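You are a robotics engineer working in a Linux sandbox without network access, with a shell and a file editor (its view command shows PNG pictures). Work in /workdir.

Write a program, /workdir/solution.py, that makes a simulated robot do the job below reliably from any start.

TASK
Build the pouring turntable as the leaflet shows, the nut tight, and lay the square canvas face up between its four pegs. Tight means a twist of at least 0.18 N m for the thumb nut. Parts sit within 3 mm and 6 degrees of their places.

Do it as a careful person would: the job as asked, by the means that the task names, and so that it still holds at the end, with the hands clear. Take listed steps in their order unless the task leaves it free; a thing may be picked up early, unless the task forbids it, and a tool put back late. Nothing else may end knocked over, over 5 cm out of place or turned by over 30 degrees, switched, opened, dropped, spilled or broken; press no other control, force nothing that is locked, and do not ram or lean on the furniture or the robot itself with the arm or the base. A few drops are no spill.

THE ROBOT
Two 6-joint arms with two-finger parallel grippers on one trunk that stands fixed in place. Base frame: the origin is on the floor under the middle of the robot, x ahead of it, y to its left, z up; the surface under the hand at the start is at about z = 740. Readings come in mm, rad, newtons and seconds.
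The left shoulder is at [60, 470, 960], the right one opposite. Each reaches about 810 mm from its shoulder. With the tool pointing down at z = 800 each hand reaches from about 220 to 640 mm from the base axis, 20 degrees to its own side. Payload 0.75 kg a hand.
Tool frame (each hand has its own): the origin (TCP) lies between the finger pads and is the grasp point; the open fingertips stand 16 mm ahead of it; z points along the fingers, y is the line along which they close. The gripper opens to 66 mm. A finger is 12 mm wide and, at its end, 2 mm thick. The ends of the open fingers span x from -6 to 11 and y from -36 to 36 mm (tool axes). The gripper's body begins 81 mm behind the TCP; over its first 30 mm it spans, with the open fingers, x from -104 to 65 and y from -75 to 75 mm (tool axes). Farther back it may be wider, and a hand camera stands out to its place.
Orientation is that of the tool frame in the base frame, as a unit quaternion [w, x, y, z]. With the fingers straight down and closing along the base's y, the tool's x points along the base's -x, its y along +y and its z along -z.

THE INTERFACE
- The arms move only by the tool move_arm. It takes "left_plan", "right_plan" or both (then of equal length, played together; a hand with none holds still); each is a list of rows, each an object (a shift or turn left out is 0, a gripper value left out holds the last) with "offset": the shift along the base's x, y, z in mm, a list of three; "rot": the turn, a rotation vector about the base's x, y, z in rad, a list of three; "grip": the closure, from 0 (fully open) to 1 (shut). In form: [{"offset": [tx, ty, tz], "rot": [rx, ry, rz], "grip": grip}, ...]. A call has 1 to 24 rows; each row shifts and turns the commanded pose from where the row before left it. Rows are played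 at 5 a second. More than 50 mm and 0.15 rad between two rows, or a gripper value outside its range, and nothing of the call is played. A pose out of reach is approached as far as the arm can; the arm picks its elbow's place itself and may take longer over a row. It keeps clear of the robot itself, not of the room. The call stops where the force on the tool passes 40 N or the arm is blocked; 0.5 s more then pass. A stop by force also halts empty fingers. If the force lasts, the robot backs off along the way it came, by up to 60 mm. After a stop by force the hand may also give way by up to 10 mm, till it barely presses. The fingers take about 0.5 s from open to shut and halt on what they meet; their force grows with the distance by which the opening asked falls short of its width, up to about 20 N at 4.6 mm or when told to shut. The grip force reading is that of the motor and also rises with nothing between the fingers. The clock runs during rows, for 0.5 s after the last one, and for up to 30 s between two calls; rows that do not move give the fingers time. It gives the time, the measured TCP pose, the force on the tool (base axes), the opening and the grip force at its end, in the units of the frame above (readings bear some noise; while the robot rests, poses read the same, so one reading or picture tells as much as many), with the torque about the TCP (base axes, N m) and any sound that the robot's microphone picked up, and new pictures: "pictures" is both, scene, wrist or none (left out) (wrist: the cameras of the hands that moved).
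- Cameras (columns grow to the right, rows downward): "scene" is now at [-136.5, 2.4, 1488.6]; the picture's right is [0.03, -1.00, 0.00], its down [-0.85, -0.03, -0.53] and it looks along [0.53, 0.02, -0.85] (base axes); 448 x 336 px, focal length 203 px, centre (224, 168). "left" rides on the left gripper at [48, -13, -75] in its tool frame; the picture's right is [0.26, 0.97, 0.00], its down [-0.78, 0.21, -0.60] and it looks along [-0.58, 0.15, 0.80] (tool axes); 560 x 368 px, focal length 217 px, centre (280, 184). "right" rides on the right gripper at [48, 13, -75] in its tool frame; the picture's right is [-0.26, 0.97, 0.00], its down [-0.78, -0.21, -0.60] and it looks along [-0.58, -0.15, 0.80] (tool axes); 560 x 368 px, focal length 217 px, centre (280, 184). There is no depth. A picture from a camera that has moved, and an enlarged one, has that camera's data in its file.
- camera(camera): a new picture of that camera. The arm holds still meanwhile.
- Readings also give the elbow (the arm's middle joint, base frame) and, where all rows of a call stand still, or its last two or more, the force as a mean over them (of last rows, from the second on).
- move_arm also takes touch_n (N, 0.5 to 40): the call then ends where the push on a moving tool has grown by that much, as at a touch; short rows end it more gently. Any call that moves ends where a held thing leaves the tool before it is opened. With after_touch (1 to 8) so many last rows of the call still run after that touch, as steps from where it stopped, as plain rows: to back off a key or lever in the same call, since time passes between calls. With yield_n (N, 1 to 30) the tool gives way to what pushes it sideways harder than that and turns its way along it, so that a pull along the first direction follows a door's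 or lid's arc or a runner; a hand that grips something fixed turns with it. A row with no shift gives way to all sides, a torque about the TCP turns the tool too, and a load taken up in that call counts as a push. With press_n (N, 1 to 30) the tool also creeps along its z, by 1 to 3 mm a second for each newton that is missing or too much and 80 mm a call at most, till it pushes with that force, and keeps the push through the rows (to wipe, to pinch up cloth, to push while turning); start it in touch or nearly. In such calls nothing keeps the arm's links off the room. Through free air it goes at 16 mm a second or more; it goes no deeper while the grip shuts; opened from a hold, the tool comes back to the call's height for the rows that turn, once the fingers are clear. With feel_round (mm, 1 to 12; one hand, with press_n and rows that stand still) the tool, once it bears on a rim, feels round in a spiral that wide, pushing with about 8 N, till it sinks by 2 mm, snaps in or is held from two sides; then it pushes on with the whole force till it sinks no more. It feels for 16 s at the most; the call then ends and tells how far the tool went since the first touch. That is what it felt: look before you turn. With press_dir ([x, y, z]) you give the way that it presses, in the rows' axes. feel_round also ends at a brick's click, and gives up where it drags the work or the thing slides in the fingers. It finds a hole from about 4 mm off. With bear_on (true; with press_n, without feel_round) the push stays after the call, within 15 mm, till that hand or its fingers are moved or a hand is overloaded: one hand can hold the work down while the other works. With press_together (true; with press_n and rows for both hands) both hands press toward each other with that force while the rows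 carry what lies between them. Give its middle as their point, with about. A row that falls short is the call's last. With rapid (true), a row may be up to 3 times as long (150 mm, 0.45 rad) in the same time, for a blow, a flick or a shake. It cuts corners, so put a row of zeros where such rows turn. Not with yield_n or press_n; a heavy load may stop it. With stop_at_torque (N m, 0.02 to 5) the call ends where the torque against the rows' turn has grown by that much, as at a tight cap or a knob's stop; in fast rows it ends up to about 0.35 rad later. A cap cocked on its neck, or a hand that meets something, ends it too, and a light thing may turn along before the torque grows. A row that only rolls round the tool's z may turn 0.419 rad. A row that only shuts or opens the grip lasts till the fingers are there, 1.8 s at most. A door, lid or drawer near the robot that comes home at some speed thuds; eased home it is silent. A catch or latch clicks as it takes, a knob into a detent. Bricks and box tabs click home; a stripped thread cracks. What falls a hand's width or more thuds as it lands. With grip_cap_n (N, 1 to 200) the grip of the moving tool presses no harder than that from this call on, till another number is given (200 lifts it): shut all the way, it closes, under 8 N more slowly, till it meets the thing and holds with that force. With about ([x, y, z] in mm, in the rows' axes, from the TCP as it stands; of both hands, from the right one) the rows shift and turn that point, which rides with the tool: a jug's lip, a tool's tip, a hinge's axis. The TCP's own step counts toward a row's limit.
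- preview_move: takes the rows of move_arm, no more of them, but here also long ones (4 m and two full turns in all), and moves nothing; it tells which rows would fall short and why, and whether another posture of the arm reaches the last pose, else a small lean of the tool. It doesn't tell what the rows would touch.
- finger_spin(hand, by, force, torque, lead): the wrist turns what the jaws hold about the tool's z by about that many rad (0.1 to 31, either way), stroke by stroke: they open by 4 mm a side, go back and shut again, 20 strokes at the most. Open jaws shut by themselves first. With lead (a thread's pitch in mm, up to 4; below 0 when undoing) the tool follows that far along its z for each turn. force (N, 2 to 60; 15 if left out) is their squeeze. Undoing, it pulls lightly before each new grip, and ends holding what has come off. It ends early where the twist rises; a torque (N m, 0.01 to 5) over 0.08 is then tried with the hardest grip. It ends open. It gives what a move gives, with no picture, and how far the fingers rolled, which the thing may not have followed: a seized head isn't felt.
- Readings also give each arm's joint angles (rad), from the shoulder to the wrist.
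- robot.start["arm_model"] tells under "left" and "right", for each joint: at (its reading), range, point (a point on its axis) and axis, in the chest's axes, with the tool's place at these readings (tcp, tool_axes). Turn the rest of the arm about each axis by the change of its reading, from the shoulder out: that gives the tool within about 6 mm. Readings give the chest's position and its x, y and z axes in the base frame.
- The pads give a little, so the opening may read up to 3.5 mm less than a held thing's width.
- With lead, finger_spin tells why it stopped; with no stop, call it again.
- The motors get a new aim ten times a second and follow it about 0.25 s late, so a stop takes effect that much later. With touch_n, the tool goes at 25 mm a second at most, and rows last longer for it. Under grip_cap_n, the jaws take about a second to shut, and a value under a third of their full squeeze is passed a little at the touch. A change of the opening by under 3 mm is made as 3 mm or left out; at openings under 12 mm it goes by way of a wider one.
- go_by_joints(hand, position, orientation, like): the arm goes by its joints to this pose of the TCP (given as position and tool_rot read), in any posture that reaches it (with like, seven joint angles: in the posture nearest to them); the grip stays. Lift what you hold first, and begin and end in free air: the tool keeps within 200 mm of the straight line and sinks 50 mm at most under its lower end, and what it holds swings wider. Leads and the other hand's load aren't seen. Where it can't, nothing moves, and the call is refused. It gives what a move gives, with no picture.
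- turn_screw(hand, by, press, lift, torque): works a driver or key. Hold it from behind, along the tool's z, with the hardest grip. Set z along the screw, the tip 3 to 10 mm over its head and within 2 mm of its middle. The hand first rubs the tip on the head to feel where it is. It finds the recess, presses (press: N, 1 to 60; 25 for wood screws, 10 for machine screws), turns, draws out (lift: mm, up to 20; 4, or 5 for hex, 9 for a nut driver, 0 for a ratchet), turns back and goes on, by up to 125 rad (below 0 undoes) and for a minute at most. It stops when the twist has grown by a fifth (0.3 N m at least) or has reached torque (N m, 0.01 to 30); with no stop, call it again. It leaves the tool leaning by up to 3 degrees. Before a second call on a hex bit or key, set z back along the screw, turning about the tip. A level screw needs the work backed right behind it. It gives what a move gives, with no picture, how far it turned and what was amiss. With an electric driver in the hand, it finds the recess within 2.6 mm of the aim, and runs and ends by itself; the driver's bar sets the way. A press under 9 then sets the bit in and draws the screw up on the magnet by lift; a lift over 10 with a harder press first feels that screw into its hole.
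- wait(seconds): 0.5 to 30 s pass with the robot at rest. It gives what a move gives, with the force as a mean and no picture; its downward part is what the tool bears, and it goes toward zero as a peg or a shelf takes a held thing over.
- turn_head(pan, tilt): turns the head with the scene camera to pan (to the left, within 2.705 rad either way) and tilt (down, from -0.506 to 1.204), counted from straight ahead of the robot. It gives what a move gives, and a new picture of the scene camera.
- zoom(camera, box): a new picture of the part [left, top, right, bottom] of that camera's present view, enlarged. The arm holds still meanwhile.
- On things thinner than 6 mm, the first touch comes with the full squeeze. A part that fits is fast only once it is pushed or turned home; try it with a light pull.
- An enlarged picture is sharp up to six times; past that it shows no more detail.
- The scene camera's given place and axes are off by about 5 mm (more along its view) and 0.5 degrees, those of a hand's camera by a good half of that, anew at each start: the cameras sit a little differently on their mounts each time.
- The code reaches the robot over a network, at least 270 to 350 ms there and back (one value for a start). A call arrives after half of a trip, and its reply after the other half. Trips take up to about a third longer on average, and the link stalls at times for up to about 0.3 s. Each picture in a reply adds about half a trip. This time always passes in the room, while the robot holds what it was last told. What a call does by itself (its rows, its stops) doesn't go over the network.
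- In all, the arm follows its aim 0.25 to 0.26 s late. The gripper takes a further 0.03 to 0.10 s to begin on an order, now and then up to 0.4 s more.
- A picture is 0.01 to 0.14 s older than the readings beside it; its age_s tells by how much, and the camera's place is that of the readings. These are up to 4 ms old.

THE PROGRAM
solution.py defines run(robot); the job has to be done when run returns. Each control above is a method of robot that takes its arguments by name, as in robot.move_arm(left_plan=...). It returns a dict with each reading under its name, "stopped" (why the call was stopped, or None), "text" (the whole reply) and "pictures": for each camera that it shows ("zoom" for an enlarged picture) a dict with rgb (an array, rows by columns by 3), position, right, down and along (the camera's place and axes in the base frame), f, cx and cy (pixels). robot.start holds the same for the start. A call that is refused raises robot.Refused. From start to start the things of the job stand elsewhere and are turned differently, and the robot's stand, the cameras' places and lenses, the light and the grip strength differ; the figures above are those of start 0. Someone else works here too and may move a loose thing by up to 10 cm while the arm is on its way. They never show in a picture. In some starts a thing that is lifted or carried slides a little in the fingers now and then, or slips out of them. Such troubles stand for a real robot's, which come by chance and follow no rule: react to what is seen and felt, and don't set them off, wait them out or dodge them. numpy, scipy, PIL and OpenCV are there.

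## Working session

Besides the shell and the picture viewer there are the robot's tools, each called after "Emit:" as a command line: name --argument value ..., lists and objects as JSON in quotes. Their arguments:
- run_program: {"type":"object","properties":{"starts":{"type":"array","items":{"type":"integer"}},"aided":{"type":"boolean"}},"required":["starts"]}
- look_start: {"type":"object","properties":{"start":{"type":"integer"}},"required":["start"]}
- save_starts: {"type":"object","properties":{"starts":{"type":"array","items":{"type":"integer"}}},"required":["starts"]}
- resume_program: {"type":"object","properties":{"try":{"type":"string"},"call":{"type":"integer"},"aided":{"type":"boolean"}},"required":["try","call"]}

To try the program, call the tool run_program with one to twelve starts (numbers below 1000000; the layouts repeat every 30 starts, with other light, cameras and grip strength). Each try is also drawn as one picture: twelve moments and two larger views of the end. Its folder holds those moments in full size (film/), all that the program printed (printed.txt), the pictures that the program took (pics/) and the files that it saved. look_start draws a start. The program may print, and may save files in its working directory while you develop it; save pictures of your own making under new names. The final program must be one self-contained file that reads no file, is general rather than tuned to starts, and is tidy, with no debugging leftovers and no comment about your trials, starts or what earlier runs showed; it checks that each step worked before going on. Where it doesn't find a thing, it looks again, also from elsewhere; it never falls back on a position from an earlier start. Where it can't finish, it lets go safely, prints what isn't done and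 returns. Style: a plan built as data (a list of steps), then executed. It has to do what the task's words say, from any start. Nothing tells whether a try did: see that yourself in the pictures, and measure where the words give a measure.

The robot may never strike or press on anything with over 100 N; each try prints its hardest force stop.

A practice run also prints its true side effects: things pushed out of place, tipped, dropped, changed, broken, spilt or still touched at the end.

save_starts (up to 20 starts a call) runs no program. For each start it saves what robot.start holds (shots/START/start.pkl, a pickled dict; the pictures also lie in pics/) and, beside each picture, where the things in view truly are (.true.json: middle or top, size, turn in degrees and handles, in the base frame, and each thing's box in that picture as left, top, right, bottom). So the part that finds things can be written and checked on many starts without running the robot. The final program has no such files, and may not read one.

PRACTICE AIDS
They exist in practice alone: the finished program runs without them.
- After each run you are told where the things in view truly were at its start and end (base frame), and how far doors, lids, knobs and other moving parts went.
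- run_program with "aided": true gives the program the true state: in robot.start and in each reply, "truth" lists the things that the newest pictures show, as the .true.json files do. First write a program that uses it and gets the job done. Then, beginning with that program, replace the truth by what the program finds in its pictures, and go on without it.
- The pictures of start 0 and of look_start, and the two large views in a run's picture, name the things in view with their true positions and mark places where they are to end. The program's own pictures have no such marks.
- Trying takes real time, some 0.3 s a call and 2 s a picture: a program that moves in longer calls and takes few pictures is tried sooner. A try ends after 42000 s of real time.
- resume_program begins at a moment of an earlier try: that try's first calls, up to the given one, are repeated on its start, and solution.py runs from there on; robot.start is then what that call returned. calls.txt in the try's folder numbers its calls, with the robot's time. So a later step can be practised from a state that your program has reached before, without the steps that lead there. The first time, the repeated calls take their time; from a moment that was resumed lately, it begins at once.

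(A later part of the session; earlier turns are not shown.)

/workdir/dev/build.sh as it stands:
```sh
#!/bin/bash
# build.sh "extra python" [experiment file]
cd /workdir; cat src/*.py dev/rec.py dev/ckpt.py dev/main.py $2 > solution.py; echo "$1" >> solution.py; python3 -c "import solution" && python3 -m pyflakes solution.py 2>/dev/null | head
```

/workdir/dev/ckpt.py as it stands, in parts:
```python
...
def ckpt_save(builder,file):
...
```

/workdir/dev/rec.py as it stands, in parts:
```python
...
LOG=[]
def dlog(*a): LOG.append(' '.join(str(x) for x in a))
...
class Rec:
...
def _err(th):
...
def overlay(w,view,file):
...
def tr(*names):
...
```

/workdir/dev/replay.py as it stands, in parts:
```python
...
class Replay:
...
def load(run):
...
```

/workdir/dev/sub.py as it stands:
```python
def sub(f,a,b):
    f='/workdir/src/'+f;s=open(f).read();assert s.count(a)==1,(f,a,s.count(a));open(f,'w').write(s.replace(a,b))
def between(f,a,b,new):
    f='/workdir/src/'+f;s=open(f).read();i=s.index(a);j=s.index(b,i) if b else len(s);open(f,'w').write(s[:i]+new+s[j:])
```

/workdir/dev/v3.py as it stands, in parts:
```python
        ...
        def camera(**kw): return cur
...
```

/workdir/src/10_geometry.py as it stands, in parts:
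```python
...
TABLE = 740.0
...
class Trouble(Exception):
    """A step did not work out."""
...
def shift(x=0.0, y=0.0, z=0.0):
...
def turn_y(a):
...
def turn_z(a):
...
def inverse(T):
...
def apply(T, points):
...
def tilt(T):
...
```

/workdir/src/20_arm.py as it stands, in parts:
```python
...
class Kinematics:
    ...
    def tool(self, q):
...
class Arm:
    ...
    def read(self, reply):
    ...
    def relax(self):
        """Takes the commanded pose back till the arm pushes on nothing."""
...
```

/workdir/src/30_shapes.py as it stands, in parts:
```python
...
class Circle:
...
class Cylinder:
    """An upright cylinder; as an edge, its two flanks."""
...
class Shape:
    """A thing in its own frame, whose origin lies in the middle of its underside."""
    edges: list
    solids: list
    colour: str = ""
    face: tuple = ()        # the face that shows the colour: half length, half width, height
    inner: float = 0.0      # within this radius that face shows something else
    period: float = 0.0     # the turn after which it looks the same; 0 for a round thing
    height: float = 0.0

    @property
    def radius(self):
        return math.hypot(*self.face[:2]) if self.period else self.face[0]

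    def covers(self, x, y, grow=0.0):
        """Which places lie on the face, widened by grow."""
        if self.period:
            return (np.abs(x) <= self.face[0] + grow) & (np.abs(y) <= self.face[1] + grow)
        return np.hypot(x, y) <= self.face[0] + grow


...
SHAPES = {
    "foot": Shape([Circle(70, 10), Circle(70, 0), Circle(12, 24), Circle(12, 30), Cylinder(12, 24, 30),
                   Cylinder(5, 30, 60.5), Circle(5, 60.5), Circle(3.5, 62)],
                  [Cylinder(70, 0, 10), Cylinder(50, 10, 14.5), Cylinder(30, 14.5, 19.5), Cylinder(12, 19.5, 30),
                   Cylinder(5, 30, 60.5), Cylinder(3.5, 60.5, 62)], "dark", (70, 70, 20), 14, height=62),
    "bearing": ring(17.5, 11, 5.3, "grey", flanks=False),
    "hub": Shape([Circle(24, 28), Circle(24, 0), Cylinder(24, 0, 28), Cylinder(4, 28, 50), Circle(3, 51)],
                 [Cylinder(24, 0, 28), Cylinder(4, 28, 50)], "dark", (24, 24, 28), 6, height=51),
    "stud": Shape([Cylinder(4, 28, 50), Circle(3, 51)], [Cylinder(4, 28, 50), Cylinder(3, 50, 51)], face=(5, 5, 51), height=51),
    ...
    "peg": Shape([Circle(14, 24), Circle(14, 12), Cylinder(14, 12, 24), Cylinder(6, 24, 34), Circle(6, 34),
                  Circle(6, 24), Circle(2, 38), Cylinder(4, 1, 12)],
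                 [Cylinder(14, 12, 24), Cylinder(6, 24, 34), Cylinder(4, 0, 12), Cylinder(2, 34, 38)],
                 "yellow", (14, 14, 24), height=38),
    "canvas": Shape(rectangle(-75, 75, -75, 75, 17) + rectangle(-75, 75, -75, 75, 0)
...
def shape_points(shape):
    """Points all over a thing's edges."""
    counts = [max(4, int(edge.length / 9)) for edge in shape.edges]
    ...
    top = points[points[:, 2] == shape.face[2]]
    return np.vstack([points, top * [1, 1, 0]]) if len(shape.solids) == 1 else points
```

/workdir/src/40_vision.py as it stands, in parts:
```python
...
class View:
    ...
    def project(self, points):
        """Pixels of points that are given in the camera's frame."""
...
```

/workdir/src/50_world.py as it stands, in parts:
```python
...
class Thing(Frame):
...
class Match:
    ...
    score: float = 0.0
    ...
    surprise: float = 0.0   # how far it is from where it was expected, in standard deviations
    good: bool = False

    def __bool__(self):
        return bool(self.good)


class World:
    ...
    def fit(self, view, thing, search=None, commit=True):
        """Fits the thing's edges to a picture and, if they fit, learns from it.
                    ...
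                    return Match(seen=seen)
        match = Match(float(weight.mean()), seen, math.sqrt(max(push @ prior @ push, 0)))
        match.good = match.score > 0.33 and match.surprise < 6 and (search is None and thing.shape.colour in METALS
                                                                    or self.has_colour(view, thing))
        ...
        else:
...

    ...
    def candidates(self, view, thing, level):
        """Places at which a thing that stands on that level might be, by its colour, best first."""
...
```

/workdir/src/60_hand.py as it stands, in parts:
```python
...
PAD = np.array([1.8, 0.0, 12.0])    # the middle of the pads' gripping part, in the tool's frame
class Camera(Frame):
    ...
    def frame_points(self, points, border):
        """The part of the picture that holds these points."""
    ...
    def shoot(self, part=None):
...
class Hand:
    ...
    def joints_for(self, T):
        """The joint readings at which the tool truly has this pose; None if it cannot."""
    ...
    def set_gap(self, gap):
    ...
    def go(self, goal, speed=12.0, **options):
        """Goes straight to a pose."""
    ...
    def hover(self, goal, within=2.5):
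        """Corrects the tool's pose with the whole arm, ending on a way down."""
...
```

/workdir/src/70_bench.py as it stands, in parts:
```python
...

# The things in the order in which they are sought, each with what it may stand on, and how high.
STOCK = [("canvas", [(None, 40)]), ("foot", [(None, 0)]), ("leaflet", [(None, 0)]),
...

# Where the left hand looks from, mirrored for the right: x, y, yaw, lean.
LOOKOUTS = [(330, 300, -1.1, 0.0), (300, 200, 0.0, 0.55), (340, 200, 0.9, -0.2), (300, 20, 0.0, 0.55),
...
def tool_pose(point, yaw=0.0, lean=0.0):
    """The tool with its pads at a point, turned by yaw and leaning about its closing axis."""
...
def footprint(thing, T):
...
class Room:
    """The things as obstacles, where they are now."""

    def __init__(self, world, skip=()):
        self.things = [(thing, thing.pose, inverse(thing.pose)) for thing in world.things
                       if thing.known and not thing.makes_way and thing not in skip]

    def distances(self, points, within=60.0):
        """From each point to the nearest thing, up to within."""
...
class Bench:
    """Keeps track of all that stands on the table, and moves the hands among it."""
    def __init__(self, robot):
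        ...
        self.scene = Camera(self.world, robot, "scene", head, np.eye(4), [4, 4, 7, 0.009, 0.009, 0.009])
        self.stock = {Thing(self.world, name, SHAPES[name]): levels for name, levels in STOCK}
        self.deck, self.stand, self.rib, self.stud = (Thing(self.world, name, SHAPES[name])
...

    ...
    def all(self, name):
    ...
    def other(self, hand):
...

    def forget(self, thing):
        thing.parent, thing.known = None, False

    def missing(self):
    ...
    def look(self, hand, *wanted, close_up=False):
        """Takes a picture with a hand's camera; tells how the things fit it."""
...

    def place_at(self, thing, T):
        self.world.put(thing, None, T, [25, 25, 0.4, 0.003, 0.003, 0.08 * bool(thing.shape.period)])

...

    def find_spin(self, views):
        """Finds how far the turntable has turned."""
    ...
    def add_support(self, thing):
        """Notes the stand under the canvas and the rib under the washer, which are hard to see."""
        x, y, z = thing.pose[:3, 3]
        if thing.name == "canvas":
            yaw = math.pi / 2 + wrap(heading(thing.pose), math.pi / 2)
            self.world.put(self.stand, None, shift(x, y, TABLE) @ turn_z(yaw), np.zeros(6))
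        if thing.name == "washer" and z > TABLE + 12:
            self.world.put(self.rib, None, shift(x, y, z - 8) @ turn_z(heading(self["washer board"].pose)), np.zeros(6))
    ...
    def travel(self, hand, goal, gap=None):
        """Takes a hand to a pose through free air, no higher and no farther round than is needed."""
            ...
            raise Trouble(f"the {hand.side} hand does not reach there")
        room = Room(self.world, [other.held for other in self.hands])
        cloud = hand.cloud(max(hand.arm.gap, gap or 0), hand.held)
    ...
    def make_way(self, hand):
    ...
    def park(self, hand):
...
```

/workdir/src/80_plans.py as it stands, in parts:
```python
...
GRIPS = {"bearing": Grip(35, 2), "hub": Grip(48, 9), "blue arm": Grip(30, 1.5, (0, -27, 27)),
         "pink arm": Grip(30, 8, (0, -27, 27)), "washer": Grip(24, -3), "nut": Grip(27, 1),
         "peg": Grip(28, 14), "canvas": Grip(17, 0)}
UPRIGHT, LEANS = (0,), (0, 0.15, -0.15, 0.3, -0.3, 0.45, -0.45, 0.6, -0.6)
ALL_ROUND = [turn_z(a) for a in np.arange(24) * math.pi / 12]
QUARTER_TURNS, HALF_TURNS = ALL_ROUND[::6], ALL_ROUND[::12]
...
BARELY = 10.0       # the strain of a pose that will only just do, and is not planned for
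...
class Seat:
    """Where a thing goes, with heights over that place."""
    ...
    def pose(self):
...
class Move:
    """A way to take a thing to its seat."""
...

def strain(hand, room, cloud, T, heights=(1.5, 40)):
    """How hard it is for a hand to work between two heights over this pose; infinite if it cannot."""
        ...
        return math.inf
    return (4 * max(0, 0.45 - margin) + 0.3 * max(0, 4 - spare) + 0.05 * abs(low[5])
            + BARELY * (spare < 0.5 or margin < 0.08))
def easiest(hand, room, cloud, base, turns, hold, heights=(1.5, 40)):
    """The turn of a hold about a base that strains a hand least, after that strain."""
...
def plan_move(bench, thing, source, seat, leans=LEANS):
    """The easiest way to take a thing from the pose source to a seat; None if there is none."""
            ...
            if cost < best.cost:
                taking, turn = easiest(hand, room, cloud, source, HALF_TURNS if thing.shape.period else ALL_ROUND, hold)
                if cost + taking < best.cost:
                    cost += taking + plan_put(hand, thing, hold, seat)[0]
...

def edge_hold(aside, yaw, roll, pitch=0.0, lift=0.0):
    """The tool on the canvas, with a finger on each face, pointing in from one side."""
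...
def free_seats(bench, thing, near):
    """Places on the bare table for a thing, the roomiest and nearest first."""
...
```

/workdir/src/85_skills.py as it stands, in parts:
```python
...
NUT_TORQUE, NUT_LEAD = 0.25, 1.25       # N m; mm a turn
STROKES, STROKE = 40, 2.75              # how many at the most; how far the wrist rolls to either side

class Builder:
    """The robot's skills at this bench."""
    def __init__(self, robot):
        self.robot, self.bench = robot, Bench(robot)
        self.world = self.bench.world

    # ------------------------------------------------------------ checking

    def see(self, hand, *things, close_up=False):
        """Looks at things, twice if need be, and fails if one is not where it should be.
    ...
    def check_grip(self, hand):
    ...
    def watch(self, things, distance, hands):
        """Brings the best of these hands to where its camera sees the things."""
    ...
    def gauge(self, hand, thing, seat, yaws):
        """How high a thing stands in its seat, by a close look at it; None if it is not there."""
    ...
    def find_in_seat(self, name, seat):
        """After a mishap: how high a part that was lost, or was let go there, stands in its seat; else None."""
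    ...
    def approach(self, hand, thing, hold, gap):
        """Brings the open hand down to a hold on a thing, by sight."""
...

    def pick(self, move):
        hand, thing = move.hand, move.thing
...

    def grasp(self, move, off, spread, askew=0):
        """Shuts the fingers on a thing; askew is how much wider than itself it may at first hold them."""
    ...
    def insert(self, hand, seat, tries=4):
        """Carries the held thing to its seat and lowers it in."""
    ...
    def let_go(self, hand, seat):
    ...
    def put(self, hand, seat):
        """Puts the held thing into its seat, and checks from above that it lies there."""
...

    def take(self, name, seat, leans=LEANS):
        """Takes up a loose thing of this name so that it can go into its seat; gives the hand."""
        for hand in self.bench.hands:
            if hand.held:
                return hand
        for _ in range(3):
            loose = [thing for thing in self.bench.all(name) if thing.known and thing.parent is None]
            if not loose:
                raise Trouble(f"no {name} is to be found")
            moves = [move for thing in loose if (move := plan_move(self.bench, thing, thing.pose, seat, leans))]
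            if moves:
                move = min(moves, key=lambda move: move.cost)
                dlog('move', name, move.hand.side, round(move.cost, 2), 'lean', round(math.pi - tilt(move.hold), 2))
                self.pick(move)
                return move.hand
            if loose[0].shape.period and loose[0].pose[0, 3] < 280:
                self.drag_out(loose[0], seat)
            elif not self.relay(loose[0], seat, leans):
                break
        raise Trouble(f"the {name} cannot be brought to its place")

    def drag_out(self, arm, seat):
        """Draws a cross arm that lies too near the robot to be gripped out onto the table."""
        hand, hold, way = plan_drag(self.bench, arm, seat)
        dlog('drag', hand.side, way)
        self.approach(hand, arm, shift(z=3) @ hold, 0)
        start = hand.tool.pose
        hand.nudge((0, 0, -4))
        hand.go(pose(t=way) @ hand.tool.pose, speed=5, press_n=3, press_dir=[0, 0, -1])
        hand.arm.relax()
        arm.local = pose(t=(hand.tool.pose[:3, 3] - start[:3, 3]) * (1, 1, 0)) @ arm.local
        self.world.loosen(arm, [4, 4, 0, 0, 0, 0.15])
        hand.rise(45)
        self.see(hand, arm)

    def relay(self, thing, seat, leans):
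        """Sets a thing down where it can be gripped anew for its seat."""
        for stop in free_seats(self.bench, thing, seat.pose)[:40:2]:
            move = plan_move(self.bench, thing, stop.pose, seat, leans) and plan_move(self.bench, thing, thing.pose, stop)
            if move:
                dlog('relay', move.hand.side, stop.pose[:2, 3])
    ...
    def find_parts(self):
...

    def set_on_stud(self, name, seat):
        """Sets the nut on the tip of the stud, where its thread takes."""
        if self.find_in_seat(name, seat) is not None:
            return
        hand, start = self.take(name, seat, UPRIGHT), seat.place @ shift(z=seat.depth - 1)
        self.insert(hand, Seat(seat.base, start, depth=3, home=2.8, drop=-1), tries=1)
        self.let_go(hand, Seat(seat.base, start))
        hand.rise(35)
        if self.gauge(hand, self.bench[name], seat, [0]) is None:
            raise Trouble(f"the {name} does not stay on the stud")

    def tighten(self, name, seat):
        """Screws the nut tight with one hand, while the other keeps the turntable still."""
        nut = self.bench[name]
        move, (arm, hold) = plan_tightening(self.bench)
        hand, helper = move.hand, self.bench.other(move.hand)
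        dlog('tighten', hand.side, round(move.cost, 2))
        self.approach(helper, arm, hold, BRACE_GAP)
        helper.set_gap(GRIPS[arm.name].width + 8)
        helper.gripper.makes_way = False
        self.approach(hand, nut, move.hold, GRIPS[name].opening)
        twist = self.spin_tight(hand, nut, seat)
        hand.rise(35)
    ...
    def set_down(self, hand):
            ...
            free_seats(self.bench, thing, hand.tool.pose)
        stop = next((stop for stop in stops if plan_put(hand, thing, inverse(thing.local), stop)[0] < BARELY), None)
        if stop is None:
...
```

```bash
cd /workdir && cp -r src src_042 && python3 - <<'E'
exec(open('/workdir/dev/sub.py').read())
# ---- shapes
sub('30_shapes.py','''    height: float = 0.0

    @property
    def radius''','''    height: float = 0.0
    rests: tuple = ()       # the tilts at which it may lie when it has fallen over

    @property
    def radius''')
sub('30_shapes.py','''(24, 24, 28), 6, height=51),''','''(24, 24, 28), 6, height=51,
                 rests=(1.57, 2.3)),''')
sub('30_shapes.py','''Circle(6, 24), Circle(2, 38), Cylinder(4, 1, 12)],''','''Circle(6, 24), Circle(2, 38), Cylinder(4, 1, 12), Circle(3.5, 0)],''')
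sub('30_shapes.py','''"yellow", (14, 14, 24), height=38),''','''"yellow", (14, 14, 24), height=38, rests=(0.84, 1.57, 2.24)),''')
sub('30_shapes.py','''    return np.vstack([points, top * [1, 1, 0]]) if len(shape.solids) == 1 else points
''','''    return np.vstack([points, top * [1, 1, 0]]) if len(shape.solids) == 1 else points


def lying(shape, angle):
    """The pose of a round thing that lies tipped by this angle, with its body over the origin."""
    body = shape.solids[0]
    rise = body.radius * math.sin(angle) + (body.high - body.low) / 2 * abs(math.cos(angle))
    return shift(z=rise) @ turn_y(angle) @ shift(z=-(body.low + body.high) / 2)
''')
# ---- bench
between('70_bench.py','# The things in the order','# Where the left hand looks','''# The things in the order in which they are sought, each with what it is laid out on, and how high.
STOCK = [("canvas", None, 40), ("foot", None, 0), ("leaflet", None, 0), ("blue arm", None, 0), ("pink arm", None, 0),
         ("peg block", None, 0), ("washer board", None, 0), ("hub", None, 0), ("bearing", None, 0),
         *[("peg", "peg block", 4)] * 4, ("nut", "washer board", 8), ("washer", "washer board", 16)]
SMALL_PARTS = ("hub", "bearing", "peg", "nut", "washer")
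LANDINGS = ("washer board", "peg block", "foot", "pink arm", "blue arm", "canvas")      # what those may fall on

''')
sub('70_bench.py','''{Thing(self.world, name, SHAPES[name]): levels for name, levels in STOCK}''','''{Thing(self.world, name, SHAPES[name]): laid_out for name, *laid_out in STOCK}''')
sub('70_bench.py','''    def __init__(self, world, skip=()):
        self.things = [(thing, thing.pose, inverse(thing.pose)) for thing in world.things
                       if thing.known and not thing.makes_way and thing not in skip]''','''    def __init__(self, world, skip=(), also=()):
        self.things = [(thing, thing.pose, inverse(thing.pose)) for thing in world.things
                       if thing.known and not thing.makes_way and thing not in skip or thing in also]''')
sub('70_bench.py','''room = Room(self.world, [other.held for other in self.hands])''','''room = Room(self.world, [hand.held], [self.other(hand).gripper])''')
between('70_bench.py','    def place_at(','    def find_spin(','''    def place_at(self, thing, T, level):
        """Takes a thing to be near a pose; level is whether it stands flat there."""
        spread = [0.4, 0.003, 0.003, 0.08 * bool(thing.shape.period)] if level else [3, 0.1, 0.1, 0.2]
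        middle = pose(t=apply(T, (0, 0, thing.shape.height / 2)))
        self.world.put(thing, None, T, [25, 25, *spread], inverse(T) @ middle)

    def landings(self, thing):
        """What a thing may be on, likeliest first, each with the height at which it is then."""
        name, level = self.stock[thing]
        places = [(self[name] if name else None, TABLE + level), (None, TABLE)]
        if thing.name in SMALL_PARTS:
            places += [(self[name], apply(self[name].pose, (0, 0, SHAPES[name].face[2] - 5 * (name == "foot")))[2])
                       for name in LANDINGS]
        return [(support, z) for support, z in dict.fromkeys(places) if support is None or support.known]

    def guesses(self, view, thing, support, z):
        """Poses in which a picture may show a thing at this height, each with whether it stands flat."""
        shape = thing.shape
        skip = [support, self.rib, self.stand] + [other for other in self.stock if other.root is thing]
        room, thing.known = Room(self.world, skip), False
        spots = [(T, support is not self["foot"]) for T in self.world.candidates(view, thing, z)]
        if shape.rests and z > TABLE + 5 * bool(support) - 1:
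            sunk = shape.face[2] - shape.radius
            spots += [(shift(z=sunk) @ T @ turn_z(yaw) @ lying(shape, angle), False)
                      for T in self.world.candidates(view, thing, z - sunk)[:2]
                      for angle in shape.rests for yaw in np.arange(0, 6.2, math.pi / 6)]
        for T, level in spots:
            middle = apply(T, [(0, 0, 4 if level else shape.height / 2)])
            if support and not support.shape.covers(*apply(inverse(support.pose), middle)[0, :2]):
                continue
            if thing.name == "leaflet" or (room.distances(footprint(thing, T)).min() > -5 - 5 * (not level)
                                           and room.distances(middle)[0] > -2):
                yield T, level

    def discover(self, views, thing):
        """Seeks a thing all over these pictures, and takes the pose that fits best."""
        searches = {True: [3, 3, 0, 0, 0, 0.04 * bool(thing.shape.period)], False: [2.5, 2.5, 2.5, 0.1, 0.1, 0]}
        most, best = 0.4, None
        for support, z in self.landings(thing):
            for view in views if most <= 0.55 else ():
                for T, level in self.guesses(view, thing, support, z):
                    self.place_at(thing, T, level)
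                    match = self.world.fit(view, thing, searches[level], commit=False)
                    merit = match.score - 0.1 if thing.name == "leaflet" else match.score * math.sqrt(match.seen)
                    merit -= 0.06 * (not level)
                    if match and merit > most:
                        most, best = merit, (view, T, level)
        thing.known = False
        if best:
            seen_in, T, level = best
            dlog('  merit', round(most, 2), 'tilt', round(math.degrees(tilt(T))))
            self.place_at(thing, T, level)
            self.world.fit(seen_in, thing, searches[level])
            for view in views:
                if view is not seen_in:
                    self.world.fit(view, thing)
            self.add_support(thing)

''')
sub('70_bench.py','''        if thing.name == "canvas":
            yaw''','''        if thing.name == "canvas" and z > TABLE + 30 and not self.stand.known:
            yaw''')
sub('70_bench.py','''if thing.name == "washer" and z > TABLE + 12:''','''if thing.name == "washer" and abs(z - TABLE - 16) < 3 and not self.rib.known:''')
# ---- plans
sub('80_plans.py','''def strain(hand''','''def lean_of(hold):
    return math.pi - tilt(hold)


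def turns_on(thing, source):
    """The turns about a thing's axis with which the fingers can shut on it at the pose source."""
    if tilt(source) > 0.4 and math.sin(tilt(source)) > 0.4:
        return [turn_z(math.atan2(source[2, 1], source[2, 0])) @ turn for turn in HALF_TURNS]
    return HALF_TURNS if thing.shape.period else ALL_ROUND


def strain(hand''')
sub('80_plans.py','''    return (4 * max(0, 0.45 - margin)''','''    return (4 * max(0, 0.45 - margin)''')
sub('80_plans.py','''                taking, turn = easiest(hand, room, cloud, source, HALF_TURNS if thing.shape.period else ALL_ROUND, hold)
                if cost''','''                taking, turn = easiest(hand, room, cloud, source, turns_on(thing, source), hold)
                taking += 30 * max(0, lean_of(source @ turn @ hold) - 0.62)
                if cost''')
sub('80_plans.py','''def edge_hold(''','''def plan_meeting(bench, giver, thing, hold, seat, leans):
    """Where a hand holds a tipped part upright for the other one to take: the cost and the part's pose."""
    room, cloud = Room(bench.world, [thing]), giver.cloud(GRIPS[thing.name].opening)
    places = [shift(x, y, z) @ turn for x in (330, 420) for y in (-90, 0, 90) for z in (910, 960, 1010, 1060)
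              for turn in ALL_ROUND[::2]]
    costs = [strain(giver, room, cloud, T @ hold, (-25, 25)) + (T[2, 3] - 910) / 100
             + max(0, (T @ hold)[1, 2] * giver.sign) * 5 for T in places]
    true_joints, makes_way = giver.arm.q, giver.gripper.makes_way
    try:
        giver.gripper.makes_way = False
        for n in np.argsort(costs)[:12]:
            if costs[n] < BARELY:
                giver.arm.q = giver.joints_for(places[n] @ hold)
                if move := plan_move(bench, thing, places[n], seat, leans):
                    return costs[n] + move.cost, places[n]
    finally:
        giver.arm.q, giver.gripper.makes_way = true_joints, makes_way
    return math.inf, None


def plan_righting(bench, thing, seat, leans):
    """The way to lift a part that lies tipped, so that it can be passed to the other hand; None if there is none."""
    room, body, moves = Room(bench.world), thing.shape.solids[0], []
    for hand, slant, side in itertools.product(bench.hands, (0, 0.3, -0.3, 0.6, -0.6), (1, -1)):
        lean = tilt(thing.pose) + slant
        hold = tool_pose((0, 0, (body.low + body.high) / 2 - (lean > 2.4)), 0, side * lean)
        cost, turn = easiest(hand, room, hand.cloud(GRIPS[thing.name].opening), thing.pose,
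                             turns_on(thing, thing.pose), hold)
        if 1.4 < lean < 2.9 and cost < BARELY and lean_of(thing.pose @ turn @ hold) < 0.7:
            moves.append(Move(cost + abs(slant) + 2 * abs(lean - 1.8), hand, thing, turn @ hold))
    return next((move for move in sorted(moves, key=lambda move: move.cost)
                 if plan_meeting(bench, move.hand, thing, move.hold, seat, leans)[1] is not None), None)


def edge_hold(''')
# ---- skills
sub('85_skills.py','''        self.world = self.bench.world
''','''        self.world = self.bench.world
        self.threaded = False       # whether the nut's thread has taken on the stud
''')
between('85_skills.py','    def pick(self','    def grasp(','''    def seize(self, move):
        """Grips a thing from above."""
        hand, thing = move.hand, move.thing
        self.approach(hand, thing, move.hold, GRIPS[thing.name].opening)
        off = apply(inverse(hand.tool.pose), apply(thing.pose @ move.hold, PAD)) - PAD
        self.grasp(move, shift(off[0], 0, off[2]), [0.8, 0.25, 0.6, 0.01, 0.03, 0.01])

    def pick(self, move):
        self.seize(move)
        move.hand.rise(35)
        self.check_grip(move.hand)

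''')
between('85_skills.py','    def take(self','    def drag_out(','''    def take(self, name, seat, leans=LEANS):
        """Gets a thing of this name into a hand so that it can go into its seat; gives that hand."""
        hand = next((hand for hand in self.bench.hands if hand.held), None) or self.take_up(name, seat, leans)
        return self.pass_over(hand, seat, leans) if lean_of(hand.hold) > 1 else hand

    def take_up(self, name, seat, leans):
        """Lifts the loose thing of this name that is easiest to bring to the seat; gives the hand."""
        examined = []
        for _ in range(5):
            loose = [thing for thing in self.bench.all(name) if thing.known and thing.parent is None]
            if not loose:
                raise Trouble(f"no {name} is to be found")
            moves = [move for thing in loose if (move := plan_move(self.bench, thing, thing.pose, seat, leans))]
            move = min(moves, key=lambda move: move.cost + 3 * tilt(move.thing.pose), default=None)
            thing = move.thing if move else loose[0]
            if thing.shape.rests and thing not in examined and not self.bench.in_block(thing):
                examined.append(thing)
                self.examine(thing)
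                continue
            if not move and tilt(thing.pose) > 0.4:
                move = plan_righting(self.bench, thing, seat, leans)
            if move:
                dlog('move', name, move.hand.side, round(move.cost, 2), 'lean', round(lean_of(move.hold), 2))
                self.pick(move)
                return move.hand
            if thing.shape.period and thing.pose[0, 3] < 280:
                self.drag_out(thing, seat)
            elif not self.relay(thing, seat, leans):
                break
        raise Trouble(f"the {name} cannot be brought to its place")

    def examine(self, thing):
        """Finds out from close by whether a part stands or how it lies."""
        hand = self.watch([thing], 140, self.bench.hands)
        part = hand.camera.frame_points(footprint(thing, thing.pose), 45)
        self.bench.forget(thing)
        self.bench.look(hand)
        self.bench.discover([self.bench.view, hand.camera.shoot(part)], thing)

    def pass_over(self, giver, seat, leans):
        """Holds a tipped part upright for the other hand, which takes it from above; gives that hand."""
        thing, taker = giver.held, self.bench.other(giver)
        _, meeting = plan_meeting(self.bench, giver, thing, giver.hold, seat, leans)
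        if meeting is None:
            raise Trouble(f"the {thing.name} cannot be passed to the other hand")
        self.see(giver, thing)
        self.bench.make_way(giver)
        self.bench.travel(giver, meeting @ inverse(thing.local))
        giver.hover(meeting @ inverse(thing.local))
        giver.gripper.makes_way = False
        move = plan_move(self.bench, thing, thing.pose, seat, leans)
        if move is None:
            raise Trouble(f"the {thing.name} cannot be taken over")
        dlog('pass', meeting[:3, 3], giver.arm.q, round(move.cost, 2))
        self.seize(move)
        giver.held = None
        giver.arm.relax()
        giver.set_gap(GRIPS[thing.name].opening)
        giver.go(giver.tool.pose @ shift(z=-45))
        giver.gripper.makes_way = True
        self.bench.park(giver)
        self.check_grip(taker)
        return taker

''')
between('85_skills.py','    def set_on_stud(','    def tighten(','''    def set_on_stud(self, name, seat):
        """Sets the nut on the tip of the stud. If it slides down instead of resting on the thread, it is turned over."""
        nut, start = self.bench[name], seat.place @ shift(z=seat.depth - 1)
        height = self.find_in_seat(name, seat)
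        for _ in range(3):
            if height is not None and (self.threaded or height > 3.3):
                self.threaded = True
                return
            if height is not None:
                flipped = nut.pose @ shift(z=nut.shape.height) @ turn_y(math.pi)
                self.world.put(nut, None, flipped, [2, 2, 1, 0.01, 0.01, 0])
            self.threaded = False
            hand = self.take(name, seat, UPRIGHT)
            self.insert(hand, Seat(seat.base, start, depth=3, home=2.8, drop=-1), tries=1)
            self.let_go(hand, Seat(seat.base, start))
            hand.rise(35)
            height = self.gauge(hand, nut, seat, [0])
            if height is None:
                raise Trouble("the nut does not stay on the stud")
        raise Trouble("the nut's thread does not take")

''')
sub('70_bench.py','''    def forget(self''','''    def in_block(self, peg):
        return abs(peg.pose[2, 3] - TABLE - 4) < 2.5 and tilt(peg.pose) < 0.1

    def forget(self''')
sub('85_skills.py','''        stop = next((stop for stop in stops if plan_put''','''        if lean_of(hand.hold) > 1:
            rest = tool_pose((0, 0, thing.shape.radius)) @ thing.local
            stops = [Seat(None, stop.place @ rest, turns=[pose()]) for stop in stops]
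        stop = next((stop for stop in stops if plan_put''')
sub('85_skills.py','STROKES, STROKE = 40,','STROKES, STROKE = 30,')
E
python3 - <<'E'
import json,glob
for s in (10,):
    for f in glob.glob(f'/workdir/shots/{s}/**/*scene*.true.json',recursive=True):
        t=json.load(open(f));t=t.get('things',t) if isinstance(t,dict) else t
        print([(x['centre'],x['yaw'],x.get('tilt')) for x in t if x['name']=='canvas peg'])
E
cat > dev/e4.py <<'E'

def EXPERIMENT(B):
    b=B.bench
    B.find_parts()
    for t in b.all('peg')+[b['hub']]:
        if t.known and not b.in_block(t):
            dlog('EXAMINE',t.name,t.pose[:3,3],t.pose[:3,2]);B.examine(t);dlog(' ->',t.known,t.pose[:3,3],t.pose[:3,2],tr(t.name))
            if t.known and tilt(t.pose)>0.4:
                ckpt_save(B,f'state_{len(REC.log)-1}_0.pkl')
                for stop in free_seats(b,t,(350,-100))[:1]:
                    mv=plan_righting(b,t,stop,LEANS);dlog('righting',mv and (mv.hand.side,mv.cost,lean_of(mv.hold)))
                    B.pick(mv);h=B.take('peg',stop);B.put(h,stop);dlog(tr('peg'))
E
dev/build.sh "" dev/e4.py
```

```text
[([452.0, -139.0, 763.0], -92.0, 0), ([450.0, -194.0, 763.0], -92.0, 0), ([448.0, -249.0, 763.0], -92.0, 0), ([441.0, -377.0, 754.0], -16.0, 127)]
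```

Emit:
run_program --starts '[10]' --aided true

```text
start 10: the program ran to its end; ended at 76 s after 29 calls; force stops 0; side effects: none; picture: runs/043_start10/film.png
truly, at the start (base frame, mm): spindle foot middle [516.0, 2.0, 771.0], turned -48.0 degrees; thrust bearing middle [381.0, 270.0, 745.0], turned -156.0 degrees; turntable hub middle [328.0, 35.0, 765.0], turned -145.0 degrees; blue cross arm middle [393.0, -247.0, 747.0], turned -91.0 degrees; pink cross arm middle [297.0, -256.0, 747.0], turned -86.0 degrees; steel washer middle [539.0, -196.0, 757.0], turned -101.0 degrees; canvas peg middle [452.0, -139.0, 763.0], turned -92.0 degrees; canvas peg middle [450.0, -194.0, 763.0], turned -92.0 degrees; canvas peg middle [448.0, -249.0, 763.0], turned -92.0 degrees; canvas peg middle [441.0, -377.0, 754.0], turned -16.0 degrees; square blank canvas middle [523.0, 239.0, 788.0], turned -69.0 degrees; thumb nut middle [529.0, -250.0, 753.0], turned -101.0 degrees; peg block middle [449.0, -222.0, 748.0], turned -92.0 degrees; canvas stand block middle [523.0, 239.0, 760.0], turned -69.0 degrees; washer board middle [534.0, -225.0, 748.0], turned -101.0 degrees
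truly, at the end (base frame, mm): spindle foot middle [516.0, 2.0, 771.0], turned -48.0 degrees; thrust bearing middle [381.0, 270.0, 745.0], turned -156.0 degrees; turntable hub middle [328.0, 35.0, 765.0], turned -145.0 degrees; blue cross arm middle [393.0, -247.0, 747.0], turned -91.0 degrees; pink cross arm middle [297.0, -256.0, 747.0], turned -86.0 degrees; steel washer middle [539.0, -196.0, 757.0], turned -101.0 degrees; canvas peg middle [452.0, -139.0, 763.0], turned -92.0 degrees; canvas peg middle [450.0, -194.0, 763.0], turned -92.0 degrees; canvas peg middle [448.0, -249.0, 763.0], turned -92.0 degrees; canvas peg middle [441.0, -377.0, 754.0], turned -16.0 degrees; square blank canvas middle [523.0, 239.0, 788.0], turned -69.0 degrees; thumb nut middle [529.0, -250.0, 753.0], turned -101.0 degrees; canvas stand block middle [523.0, 239.0, 760.0], turned -69.0 degrees; peg block middle [449.0, -222.0, 748.0], turned -92.0 degrees; washer board middle [534.0, -225.0, 748.0], turned -101.0 degrees; leaflet middle [816.0, 69.0, 873.0], turned -94.0 degrees
cpu 15
```

```bash
cd /workdir && grep -v "scene:" runs/043_start10/log.txt | grep -A60 "discover hub" | cut -c1-210 | head -70
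```

```text
  discover hub [307.  26. 778.] (-2.9,-8.5,-4.8)
  merit 0.84 tilt 0
  discover bearing [380. 261. 740.] (-0.7,-8.6,0.5)
  merit 0.75 tilt 0
  discover peg [ 447. -203.  744.] (-3.5,-8.9,-0.0)
  merit 0.75 tilt 0
  discover peg [ 445. -258.  744.] (-3.5,-9.2,-0.0)
  merit 0.74 tilt 0
  discover peg [ 449. -148.  744.] (-3.4,-8.9,-0.0)
  merit 0.62 tilt 0
  discover peg [ 445. -258.  744.] (-3.1,-8.8,-0.0)
  merit 0.71 tilt 0
  discover nut [ 525. -259.  748.] (-3.9,-8.7,0.5)
  merit 0.7 tilt 0
  discover washer [ 535. -205.  756.] (-3.8,-8.5,0.0)
#8 pic5 left: foot 0.76/0.7(-3.4,-8.2,-0.0)
#11 pic6 left: hub! 0.00/0.0
#14 pic7 left: 
#17 pic8 right: foot 0.80/1.4(-3.6,-6.0,0.2)
#20 pic9 right: 
#23 pic10 right: 
EXAMINE hub [311.31  34.85 774.28] [ 0.72  0.04 -0.69]
#28 pic11 left: 
  merit 0.61 tilt 0
  discover hub [325.  30. 740.] (-3.1,-5.4,0.4)
 -> True [324.92  29.53 739.93] [-0.  0.  1.] hub:[328, 35, 765] y-145 t0
```

```bash
cd /workdir && cat dev/replay.py; head -24 runs/043_start10/log.txt | cut -c1-120 | tail -8; python3 dev/mont.py /tmp/m3.png 3 1 runs/043_start10/ov003.jpg runs/043_start10/ov004.jpg runs/043_start10/ov011.jpg
```

```text
"""exact replay: M=load(run) gives the module dict of that run's solution; play(M,run,upto) runs it till call upto."""
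import sys,pickle,glob,os,numpy as np
from PIL import Image
class Stop(BaseException): pass
class Replay:
    class Refused(Exception): pass
    def __init__(s,run,upto=10**9):
        s.dir=os.path.abspath(f'/workdir/runs/{run}');s.log=pickle.load(open(s.dir+'/log.pkl','rb'));s.i=0;s.upto=upto;s.start=s.log[0][2]
    def pic(s,i):
        k=sum(len(r.get('pictures') or ()) for _,_,r in s.log[1:i])
        f=sorted((f for f in glob.glob(f'{s.dir}/pics/*.png') if '/000_' not in f),key=lambda f:int(f.split('/')[-1].split('_')[0]))
        return np.array(Image.open(f[k]).convert('RGB'))
    def __getattr__(s,name):
        def f(**kw):
            s.i+=1
            if s.i>s.upto or s.i>=len(s.log): raise Stop
            n,k,r=s.log[s.i];assert n==name,(s.i,n,name)
            r=dict(r);r['pictures']={c:dict(p,rgb=s.pic(s.i)) for c,p in r.get('pictures',{}).items()}
            return r
        return f
def load(run):
    M={'__name__':'sol'};import types;m=types.ModuleType('sol');sys.modules['sol']=m;M=m.__dict__
    exec(open(f'/workdir/runs/{run}/solution.py').read(),M);M['OVERLAY']=False;M['Rec'].save=lambda s:None
    init=M['Builder'].__init__
    def keep(s,*a): init(s,*a);M['B']=s
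    M['Builder'].__init__=keep
    return M
def play(M,run,upto=10**9):
    try: M['run'](Replay(run,upto))
    except Stop: pass
    return M['B']
  merit 0.61 tilt 132
  discover hub [307.  26. 778.] (-2.9,-8.5,-4.8)
  merit 0.84 tilt 0
  discover bearing [380. 261. 740.] (-0.7,-8.6,0.5)
  merit 0.75 tilt 0
  discover peg [ 447. -203.  744.] (-3.5,-8.9,-0.0)
  merit 0.75 tilt 0
  discover peg [ 445. -258.  744.] (-3.5,-9.2,-0.0)Traceback (most recent call last):
  File "/workdir/dev/mont.py", line 14, in <module>
    mont(sys.argv[4:],sys.argv[1],int(sys.argv[2]),float(sys.argv[3]))
    ~~~~^^^^^^^^^^^^^^^^^^^^^^^^^^^^^^^^^^^^^^^^^^^^^^^^^^^^^^^^^^^^^^
  File "/workdir/dev/mont.py", line 4, in mont
    ims=[Image.open(f).convert('RGB') for f in files]
         ~~~~~~~~~~^^^
    fp = builtins.open(filename, "rb")
FileNotFoundError: [Errno 2] No such file or directory: 'runs/043_start10/ov003.jpg'
```

View /tmp/m3.png

```text
The path /tmp/m3.png does not exist. Please provide a valid path.
```

```bash
cd /workdir && python3 - <<'E'
exec(open('/workdir/dev/sub.py').read())
sub('50_world.py','''    good: bool = False
''','''    good: bool = False
    pose: np.ndarray = None
''')
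sub('50_world.py','''math.sqrt(max(push @ prior @ push, 0)))
''','''math.sqrt(max(push @ prior @ push, 0)), pose=thing.pose)
''')
between('70_bench.py','    def guesses(','    def find_spin(','''    def guesses(self, view, thing, support, z):
        """Poses in which a picture may show a thing at this height, each with whether it stands flat."""
        shape, thing.known = thing.shape, False
        guesses = [(T, support is not self["foot"]) for T in self.world.candidates(view, thing, z)]
        if shape.rests and not abs(z - TABLE - 4) < 1:
            sunk = shape.face[2] - shape.radius
            guesses += [(shift(z=sunk) @ T @ turn_z(yaw) @ lying(shape, angle), False)
                        for T in self.world.candidates(view, thing, z - sunk)[:2]
                        for angle in shape.rests for yaw in np.arange(0, 6.2, math.pi / 6)]
        middle = lambda T: apply(inverse(support.pose) @ T, (0, 0, shape.height / 2))[:2]
        return [(T, level) for T, level in guesses if support is None or support.shape.covers(*middle(T))]

    def discover(self, views, thing):
        """Seeks a thing all over these pictures, and takes the pose that fits best."""
        searches = {True: [3, 3, 0, 0, 0, 0.04 * bool(thing.shape.period)], False: [2.5, 2.5, 2.5, 0.1, 0.1, 0]}
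        core = [(0, 0, thing.shape.height / 2 if thing.shape.rests else min(4, thing.shape.height))]
        most, best = 0.4, None
        for support, z in self.landings(thing):
            room = Room(self.world, [support, self.rib, self.stand] + [o for o in self.stock if o.root is thing])
            is_free = lambda T, overlap: thing.name == "leaflet" or (
                room.distances(footprint(thing, T)).min() > -overlap and room.distances(apply(T, core))[0] > -2)
            for view in views if most <= 0.55 else ():
                for T, level in self.guesses(view, thing, support, z):
                    if not is_free(T, 10):
                        continue
                    self.place_at(thing, T, level)
                    match = self.world.fit(view, thing, searches[level], commit=False)
                    merit = match.score - 0.1 if thing.name == "leaflet" else match.score * math.sqrt(match.seen)
                    merit -= 0.06 * (not level)
                    HYPO.append((thing.name, merit, bool(match), level, z, match.pose))
                    if match and merit > most and is_free(match.pose, 5):
                        most, best = merit, (view, T, level)
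        thing.known = False
        if best:
            seen_in, T, level = best
            dlog('  merit', round(most, 2), 'tilt', round(math.degrees(tilt(T))))
            self.place_at(thing, T, level)
            self.world.fit(seen_in, thing, searches[level])
            for view in views:
                if view is not seen_in:
                    self.world.fit(view, thing)
            self.add_support(thing)

''')
E
cat >> dev/rec.py <<'E'
HYPO=[]
_discover2=Bench.discover
def discover2(self,views,thing):
    HYPO.clear();_discover2(self,views,thing)
    if thing.shape.rests:
        groups={}
        for n,m,g,l,z,T in HYPO:
            if T is not None:
                k=(round(z-TABLE),0 if l else round(tilt(T)/0.75))
                if m>groups.get(k,(0,))[0]: groups[k]=(m,g,T)
        LOG[-1]+=' '+' '.join(f'{k}:{m:.2f}{"" if g else "!"}' for k,(m,g,T) in groups.items())
Bench.discover=discover2
E
cat > dev/off.py <<'E'
"""off.py run... : the present code on the first scene pictures of earlier runs"""
exec(open('/workdir/dev/replay.py').read())
import importlib,time
sys.path.insert(0,'/workdir');import solution as S
S.OVERLAY=False
for run in sys.argv[1:]:
    S.LOG.clear();r=S.Rec(Replay(run,4));B=S.Builder(r);B.bench.park=lambda h:None;t=time.time()
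    R=r._r;R.i=next(i for i,(n,_,_) in enumerate(R.log) if n=='turn_head')-1;R.upto=R.i+4
    try: B.find_parts()
    except (Stop,AssertionError): pass
    print(run,'%.0fs'%(time.time()-t),'missing',[t.name for t in B.bench.missing()])
    for a,b in zip(S.LOG,S.LOG[1:]):
        if 'discover hub' in b or 'discover peg [' in b and '744.]' not in b or 'discover peg None' in b: print('  ',a.strip() if 'merit' in a else '',b[10:170])
E
dev/build.sh "" dev/e4.py; export OMP_NUM_THREADS=1 OPENBLAS_NUM_THREADS=1; python3 dev/off.py 043_start10 042_start4 042_start6 042_start7 042_start8 042_start9 042_start11 038_start0 038_start1 038_start2 038_start5
```

```text
043_start10 12s missing []
   merit 0.62 tilt 132  hub [308.  26. 778.] (-2.2,-8.0,-4.6) (0, 0):0.42 (0, 2):0.55 (0, 3):0.62
   merit 0.7 tilt 128  peg [ 441. -371.  766.] (-1.3,-8.2,-0.3) (0, 0):0.52 (0, 1):0.58 (0, 2):0.58 (0, 3):0.70
042_start4 12s missing ['pink arm', 'bearing']
   merit 0.78 tilt 0  hub [424. 100. 740.] (-3.5,-0.0,0.5) (0, 0):0.78 (0, 2):0.58 (0, 3):0.56
   merit 0.72 tilt 0  peg [ 312. -348.  740.] (-2.7,-2.2,-0.0) (0, 0):0.72 (0, 1):0.49 (0, 2):0.54 (0, 3):0.50
042_start6 12s missing ['pink arm']
   merit 0.61 tilt 132  hub [216. 145. 782.] (-2.1,2.7,-4.4) (0, 0):0.61 (0, 2):0.35 (0, 3):0.61
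   merit 0.72 tilt 0  peg [ 441. -370.  740.] (1.1,3.4,-0.0) (0, 0):0.72 (0, 1):0.51 (0, 2):0.50 (0, 3):0.59
042_start7 12s missing []
   merit 0.8 tilt 0  hub [246. 140. 740.] (-2.6,0.1,0.5) (0, 0):0.80 (0, 2):0.54 (0, 3):0.62
042_start8 15s missing ['pink arm', 'nut']
   merit 0.83 tilt 0  hub [281. 153. 740.] (8.8,-1.1,0.5) (0, 0):0.83 (0, 2):0.55 (0, 3):0.60
   merit 0.77 tilt 0  peg [ 329. -340.  740.] (8.2,-2.7,-0.0) (0, 0):0.77 (0, 1):0.57 (0, 2):0.59 (0, 3):0.60
042_start9 13s missing []
   merit 0.59 tilt 132  hub [291. 246. 775.] (-0.5,6.5,-5.4) (0, 0):0.35 (0, 2):0.58 (0, 3):0.59
   merit 0.73 tilt 0  peg [ 462. -363.  740.] (3.9,8.0,-0.0) (0, 0):0.73 (0, 1):0.54 (0, 2):0.52 (0, 3):0.60
042_start11 13s missing []
   merit 0.81 tilt 0  hub [454. 176. 740.] (-10.5,0.5,0.4) (0, 0):0.81 (0, 2):0.60 (0, 3):0.57
038_start0 11s missing ['pink arm']
   merit 0.77 tilt 0  hub [245. 304. 740.] (0.4,3.0,0.5) (0, 0):0.77 (0, 2):0.54 (0, 3):0.60
038_start1 11s missing ['bearing']
   merit 0.58 tilt 90  hub [329. 331. 765.] (5.7,-6.7,-2.6) (0, 0):0.33! (0, 2):0.58 (0, 3):0.58
038_start2 16s missing []
   merit 0.62 tilt 132  hub [295. 232. 775.] (3.4,-2.1,-5.6) (0, 0):0.38 (0, 2):0.60 (0, 3):0.62
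   merit 0.76 tilt 0  peg [ 457. -379.  740.] (0.6,-3.1,-0.0) (0, 1):0.62 (0, 3):0.63 (0, 0):0.76 (0, 2):0.60
038_start5 11s missing ['pink arm']
   merit 0.58 tilt 132  hub [209. 138. 783.] (4.7,0.8,-4.0) (0, 0):0.55 (0, 2):0.30 (0, 3):0.58
```

```bash
cd /workdir && cat > dev/t25.py <<'E'
exec(open('/workdir/dev/replay.py').read())
import cv2
sys.path.insert(0,'/workdir');import solution as S
S.OVERLAY=False;out=[]
for run in sys.argv[1:]:
    r=S.Rec(Replay(run,4));B=S.Builder(r);b=B.bench;b.park=lambda h:None
    R=r._r;R.i=next(i for i,(n,_,_) in enumerate(R.log) if n=='turn_head')-1;R.upto=R.i+4
    d=S.Bench.discover
    def disc(self,views,thing):
        if thing.name=='hub':
            for v in views:
                for T in b.world.candidates(v,thing,740):
                    b.place_at(thing,T,True);m=b.world.fit(v,thing,[3,3,0,0,0,0],commit=False)
                    if m.pose is None: continue
                    thing.local=m.pose;print(run,T[:2,3],m.pose[:3,3].round(1),'score %.2f seen %.2f'%(m.score,m.seen),m.good,S._err(thing))
                    u=v.project(S.apply(S.inverse(v.camera.pose)@m.pose,[(0,0,25)]))[0].astype(int)
                    S.overlay(b.world,v,'/tmp/o.jpg');im=cv2.copyMakeBorder(cv2.imread('/tmp/o.jpg'),45,45,45,45,0)[u[1]:u[1]+90,u[0]:u[0]+90]
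                    out.append(cv2.resize(im,None,fx=3,fy=3,interpolation=cv2.INTER_NEAREST));thing.known=False
            raise Stop
        d(self,views,thing)
    S.Bench.discover=disc
    try: B.find_parts()
    except Stop: pass
    S.Bench.discover=d
cv2.imwrite('/tmp/m3.png',np.hstack(out[:7]))
E
export OMP_NUM_THREADS=1 OPENBLAS_NUM_THREADS=1; python3 dev/t25.py 043_start10 042_start9 038_start1 038_start2
```

```text
043_start10 [480.  160.5] [481.1 158.2 740. ] score 0.27 seen 0.58 False (153.1,123.2,0.5)
043_start10 [448.5 241.5] [446.7 243.3 740. ] score 0.23 seen 0.64 False (118.7,208.3,0.5)
043_start10 [207.  424.5] [202.2 432.7 740. ] score 0.49 seen 0.45 True (-125.8,397.7,0.5)
043_start10 [207. 291.] [212.6 291.4 740. ] score 0.22 seen 0.41 False (-115.4,256.4,0.5)
043_start10 [315.  27.] [321.7  27.1 740. ] score 0.42 seen 1.00 True (-6.3,-7.9,0.5)
043_start10 [480.  160.5] [480.  157.3 740. ] score 0.23 seen 0.58 False (152.0,122.3,0.5)
043_start10 [450. 240.] [447.1 243.2 740. ] score 0.21 seen 0.62 False (119.1,208.2,0.5)
043_start10 [ 208.5 -208.5] [ 210.7 -209.6  740. ] score 0.21 seen 0.39 False (-117.3,-244.6,0.5)
043_start10 [ 208.5 -280.5] [ 209.8 -277.7  740. ] score 0.19 seen 0.44 False (-118.2,-312.7,0.5)
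043_start10 [ 208.5 -241.5] [ 210.4 -243.2  740. ] score 0.18 seen 0.44 False (-117.6,-278.2,0.5)
043_start10 [ 207. -315.] [ 209.5 -316.4  740. ] score 0.22 seen 0.41 False (-118.5,-351.4,0.5)
043_start10 [ 208.5 -217.5] [ 210.7 -218.2  740. ] score 0.20 seen 0.44 False (-117.3,-253.2,0.5)
042_start9 [294. 246.] [293.6 247.4 740. ] score 0.35 seen 1.00 True (-15.4,-1.6,0.5)
042_start9 [387.  241.5] [395.7 242.1 740. ] score 0.32 seen 0.65 False (86.7,-6.9,0.5)
042_start9 [445.5 214.5] [448.  214.3 740. ] score 0.24 seen 0.53 False (139.0,-34.7,0.5)
042_start9 [475.5 202.5] [480.1 205.9 740. ] score 0.21 seen 0.52 False (171.1,-43.1,0.5)
042_start9 [295.5 241.5] [292.3 247.2 740. ] score 0.40 seen 0.49 True (-16.7,-1.8,0.5)Traceback (most recent call last):
  File "/workdir/dev/t25.py", line 22, in <module>
    try: B.find_parts()
         ~~~~~~~~~~~~^^
  File "/workdir/solution.py", line 2075, in find_parts
    self.bench.survey()
    ~~~~~~~~~~~~~~~~~^^
  File "/workdir/solution.py", line 1375, in survey
    self.discover(views, thing)
    ~~~~~~~~~~~~~^^^^^^^^^^^^^^
  File "/workdir/dev/t25.py", line 18, in disc
    out.append(cv2.resize(im,None,fx=3,fy=3,interpolation=cv2.INTER_NEAREST));thing.known=False
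               ~~~~~~~~~~^^^^^^^^^^^^^^^^^^^^^^^^^^^^^^^^^^^^^^^^^^^^^^^^^^^
cv2.error: OpenCV(4.12.0) /io/opencv/modules/imgproc/src/resize.cpp:4208: error: (-215:Assertion failed) !ssize.empty() in function 'resize'
```

View /tmp/m3.png

```text
The path /tmp/m3.png does not exist. Please provide a valid path.
```

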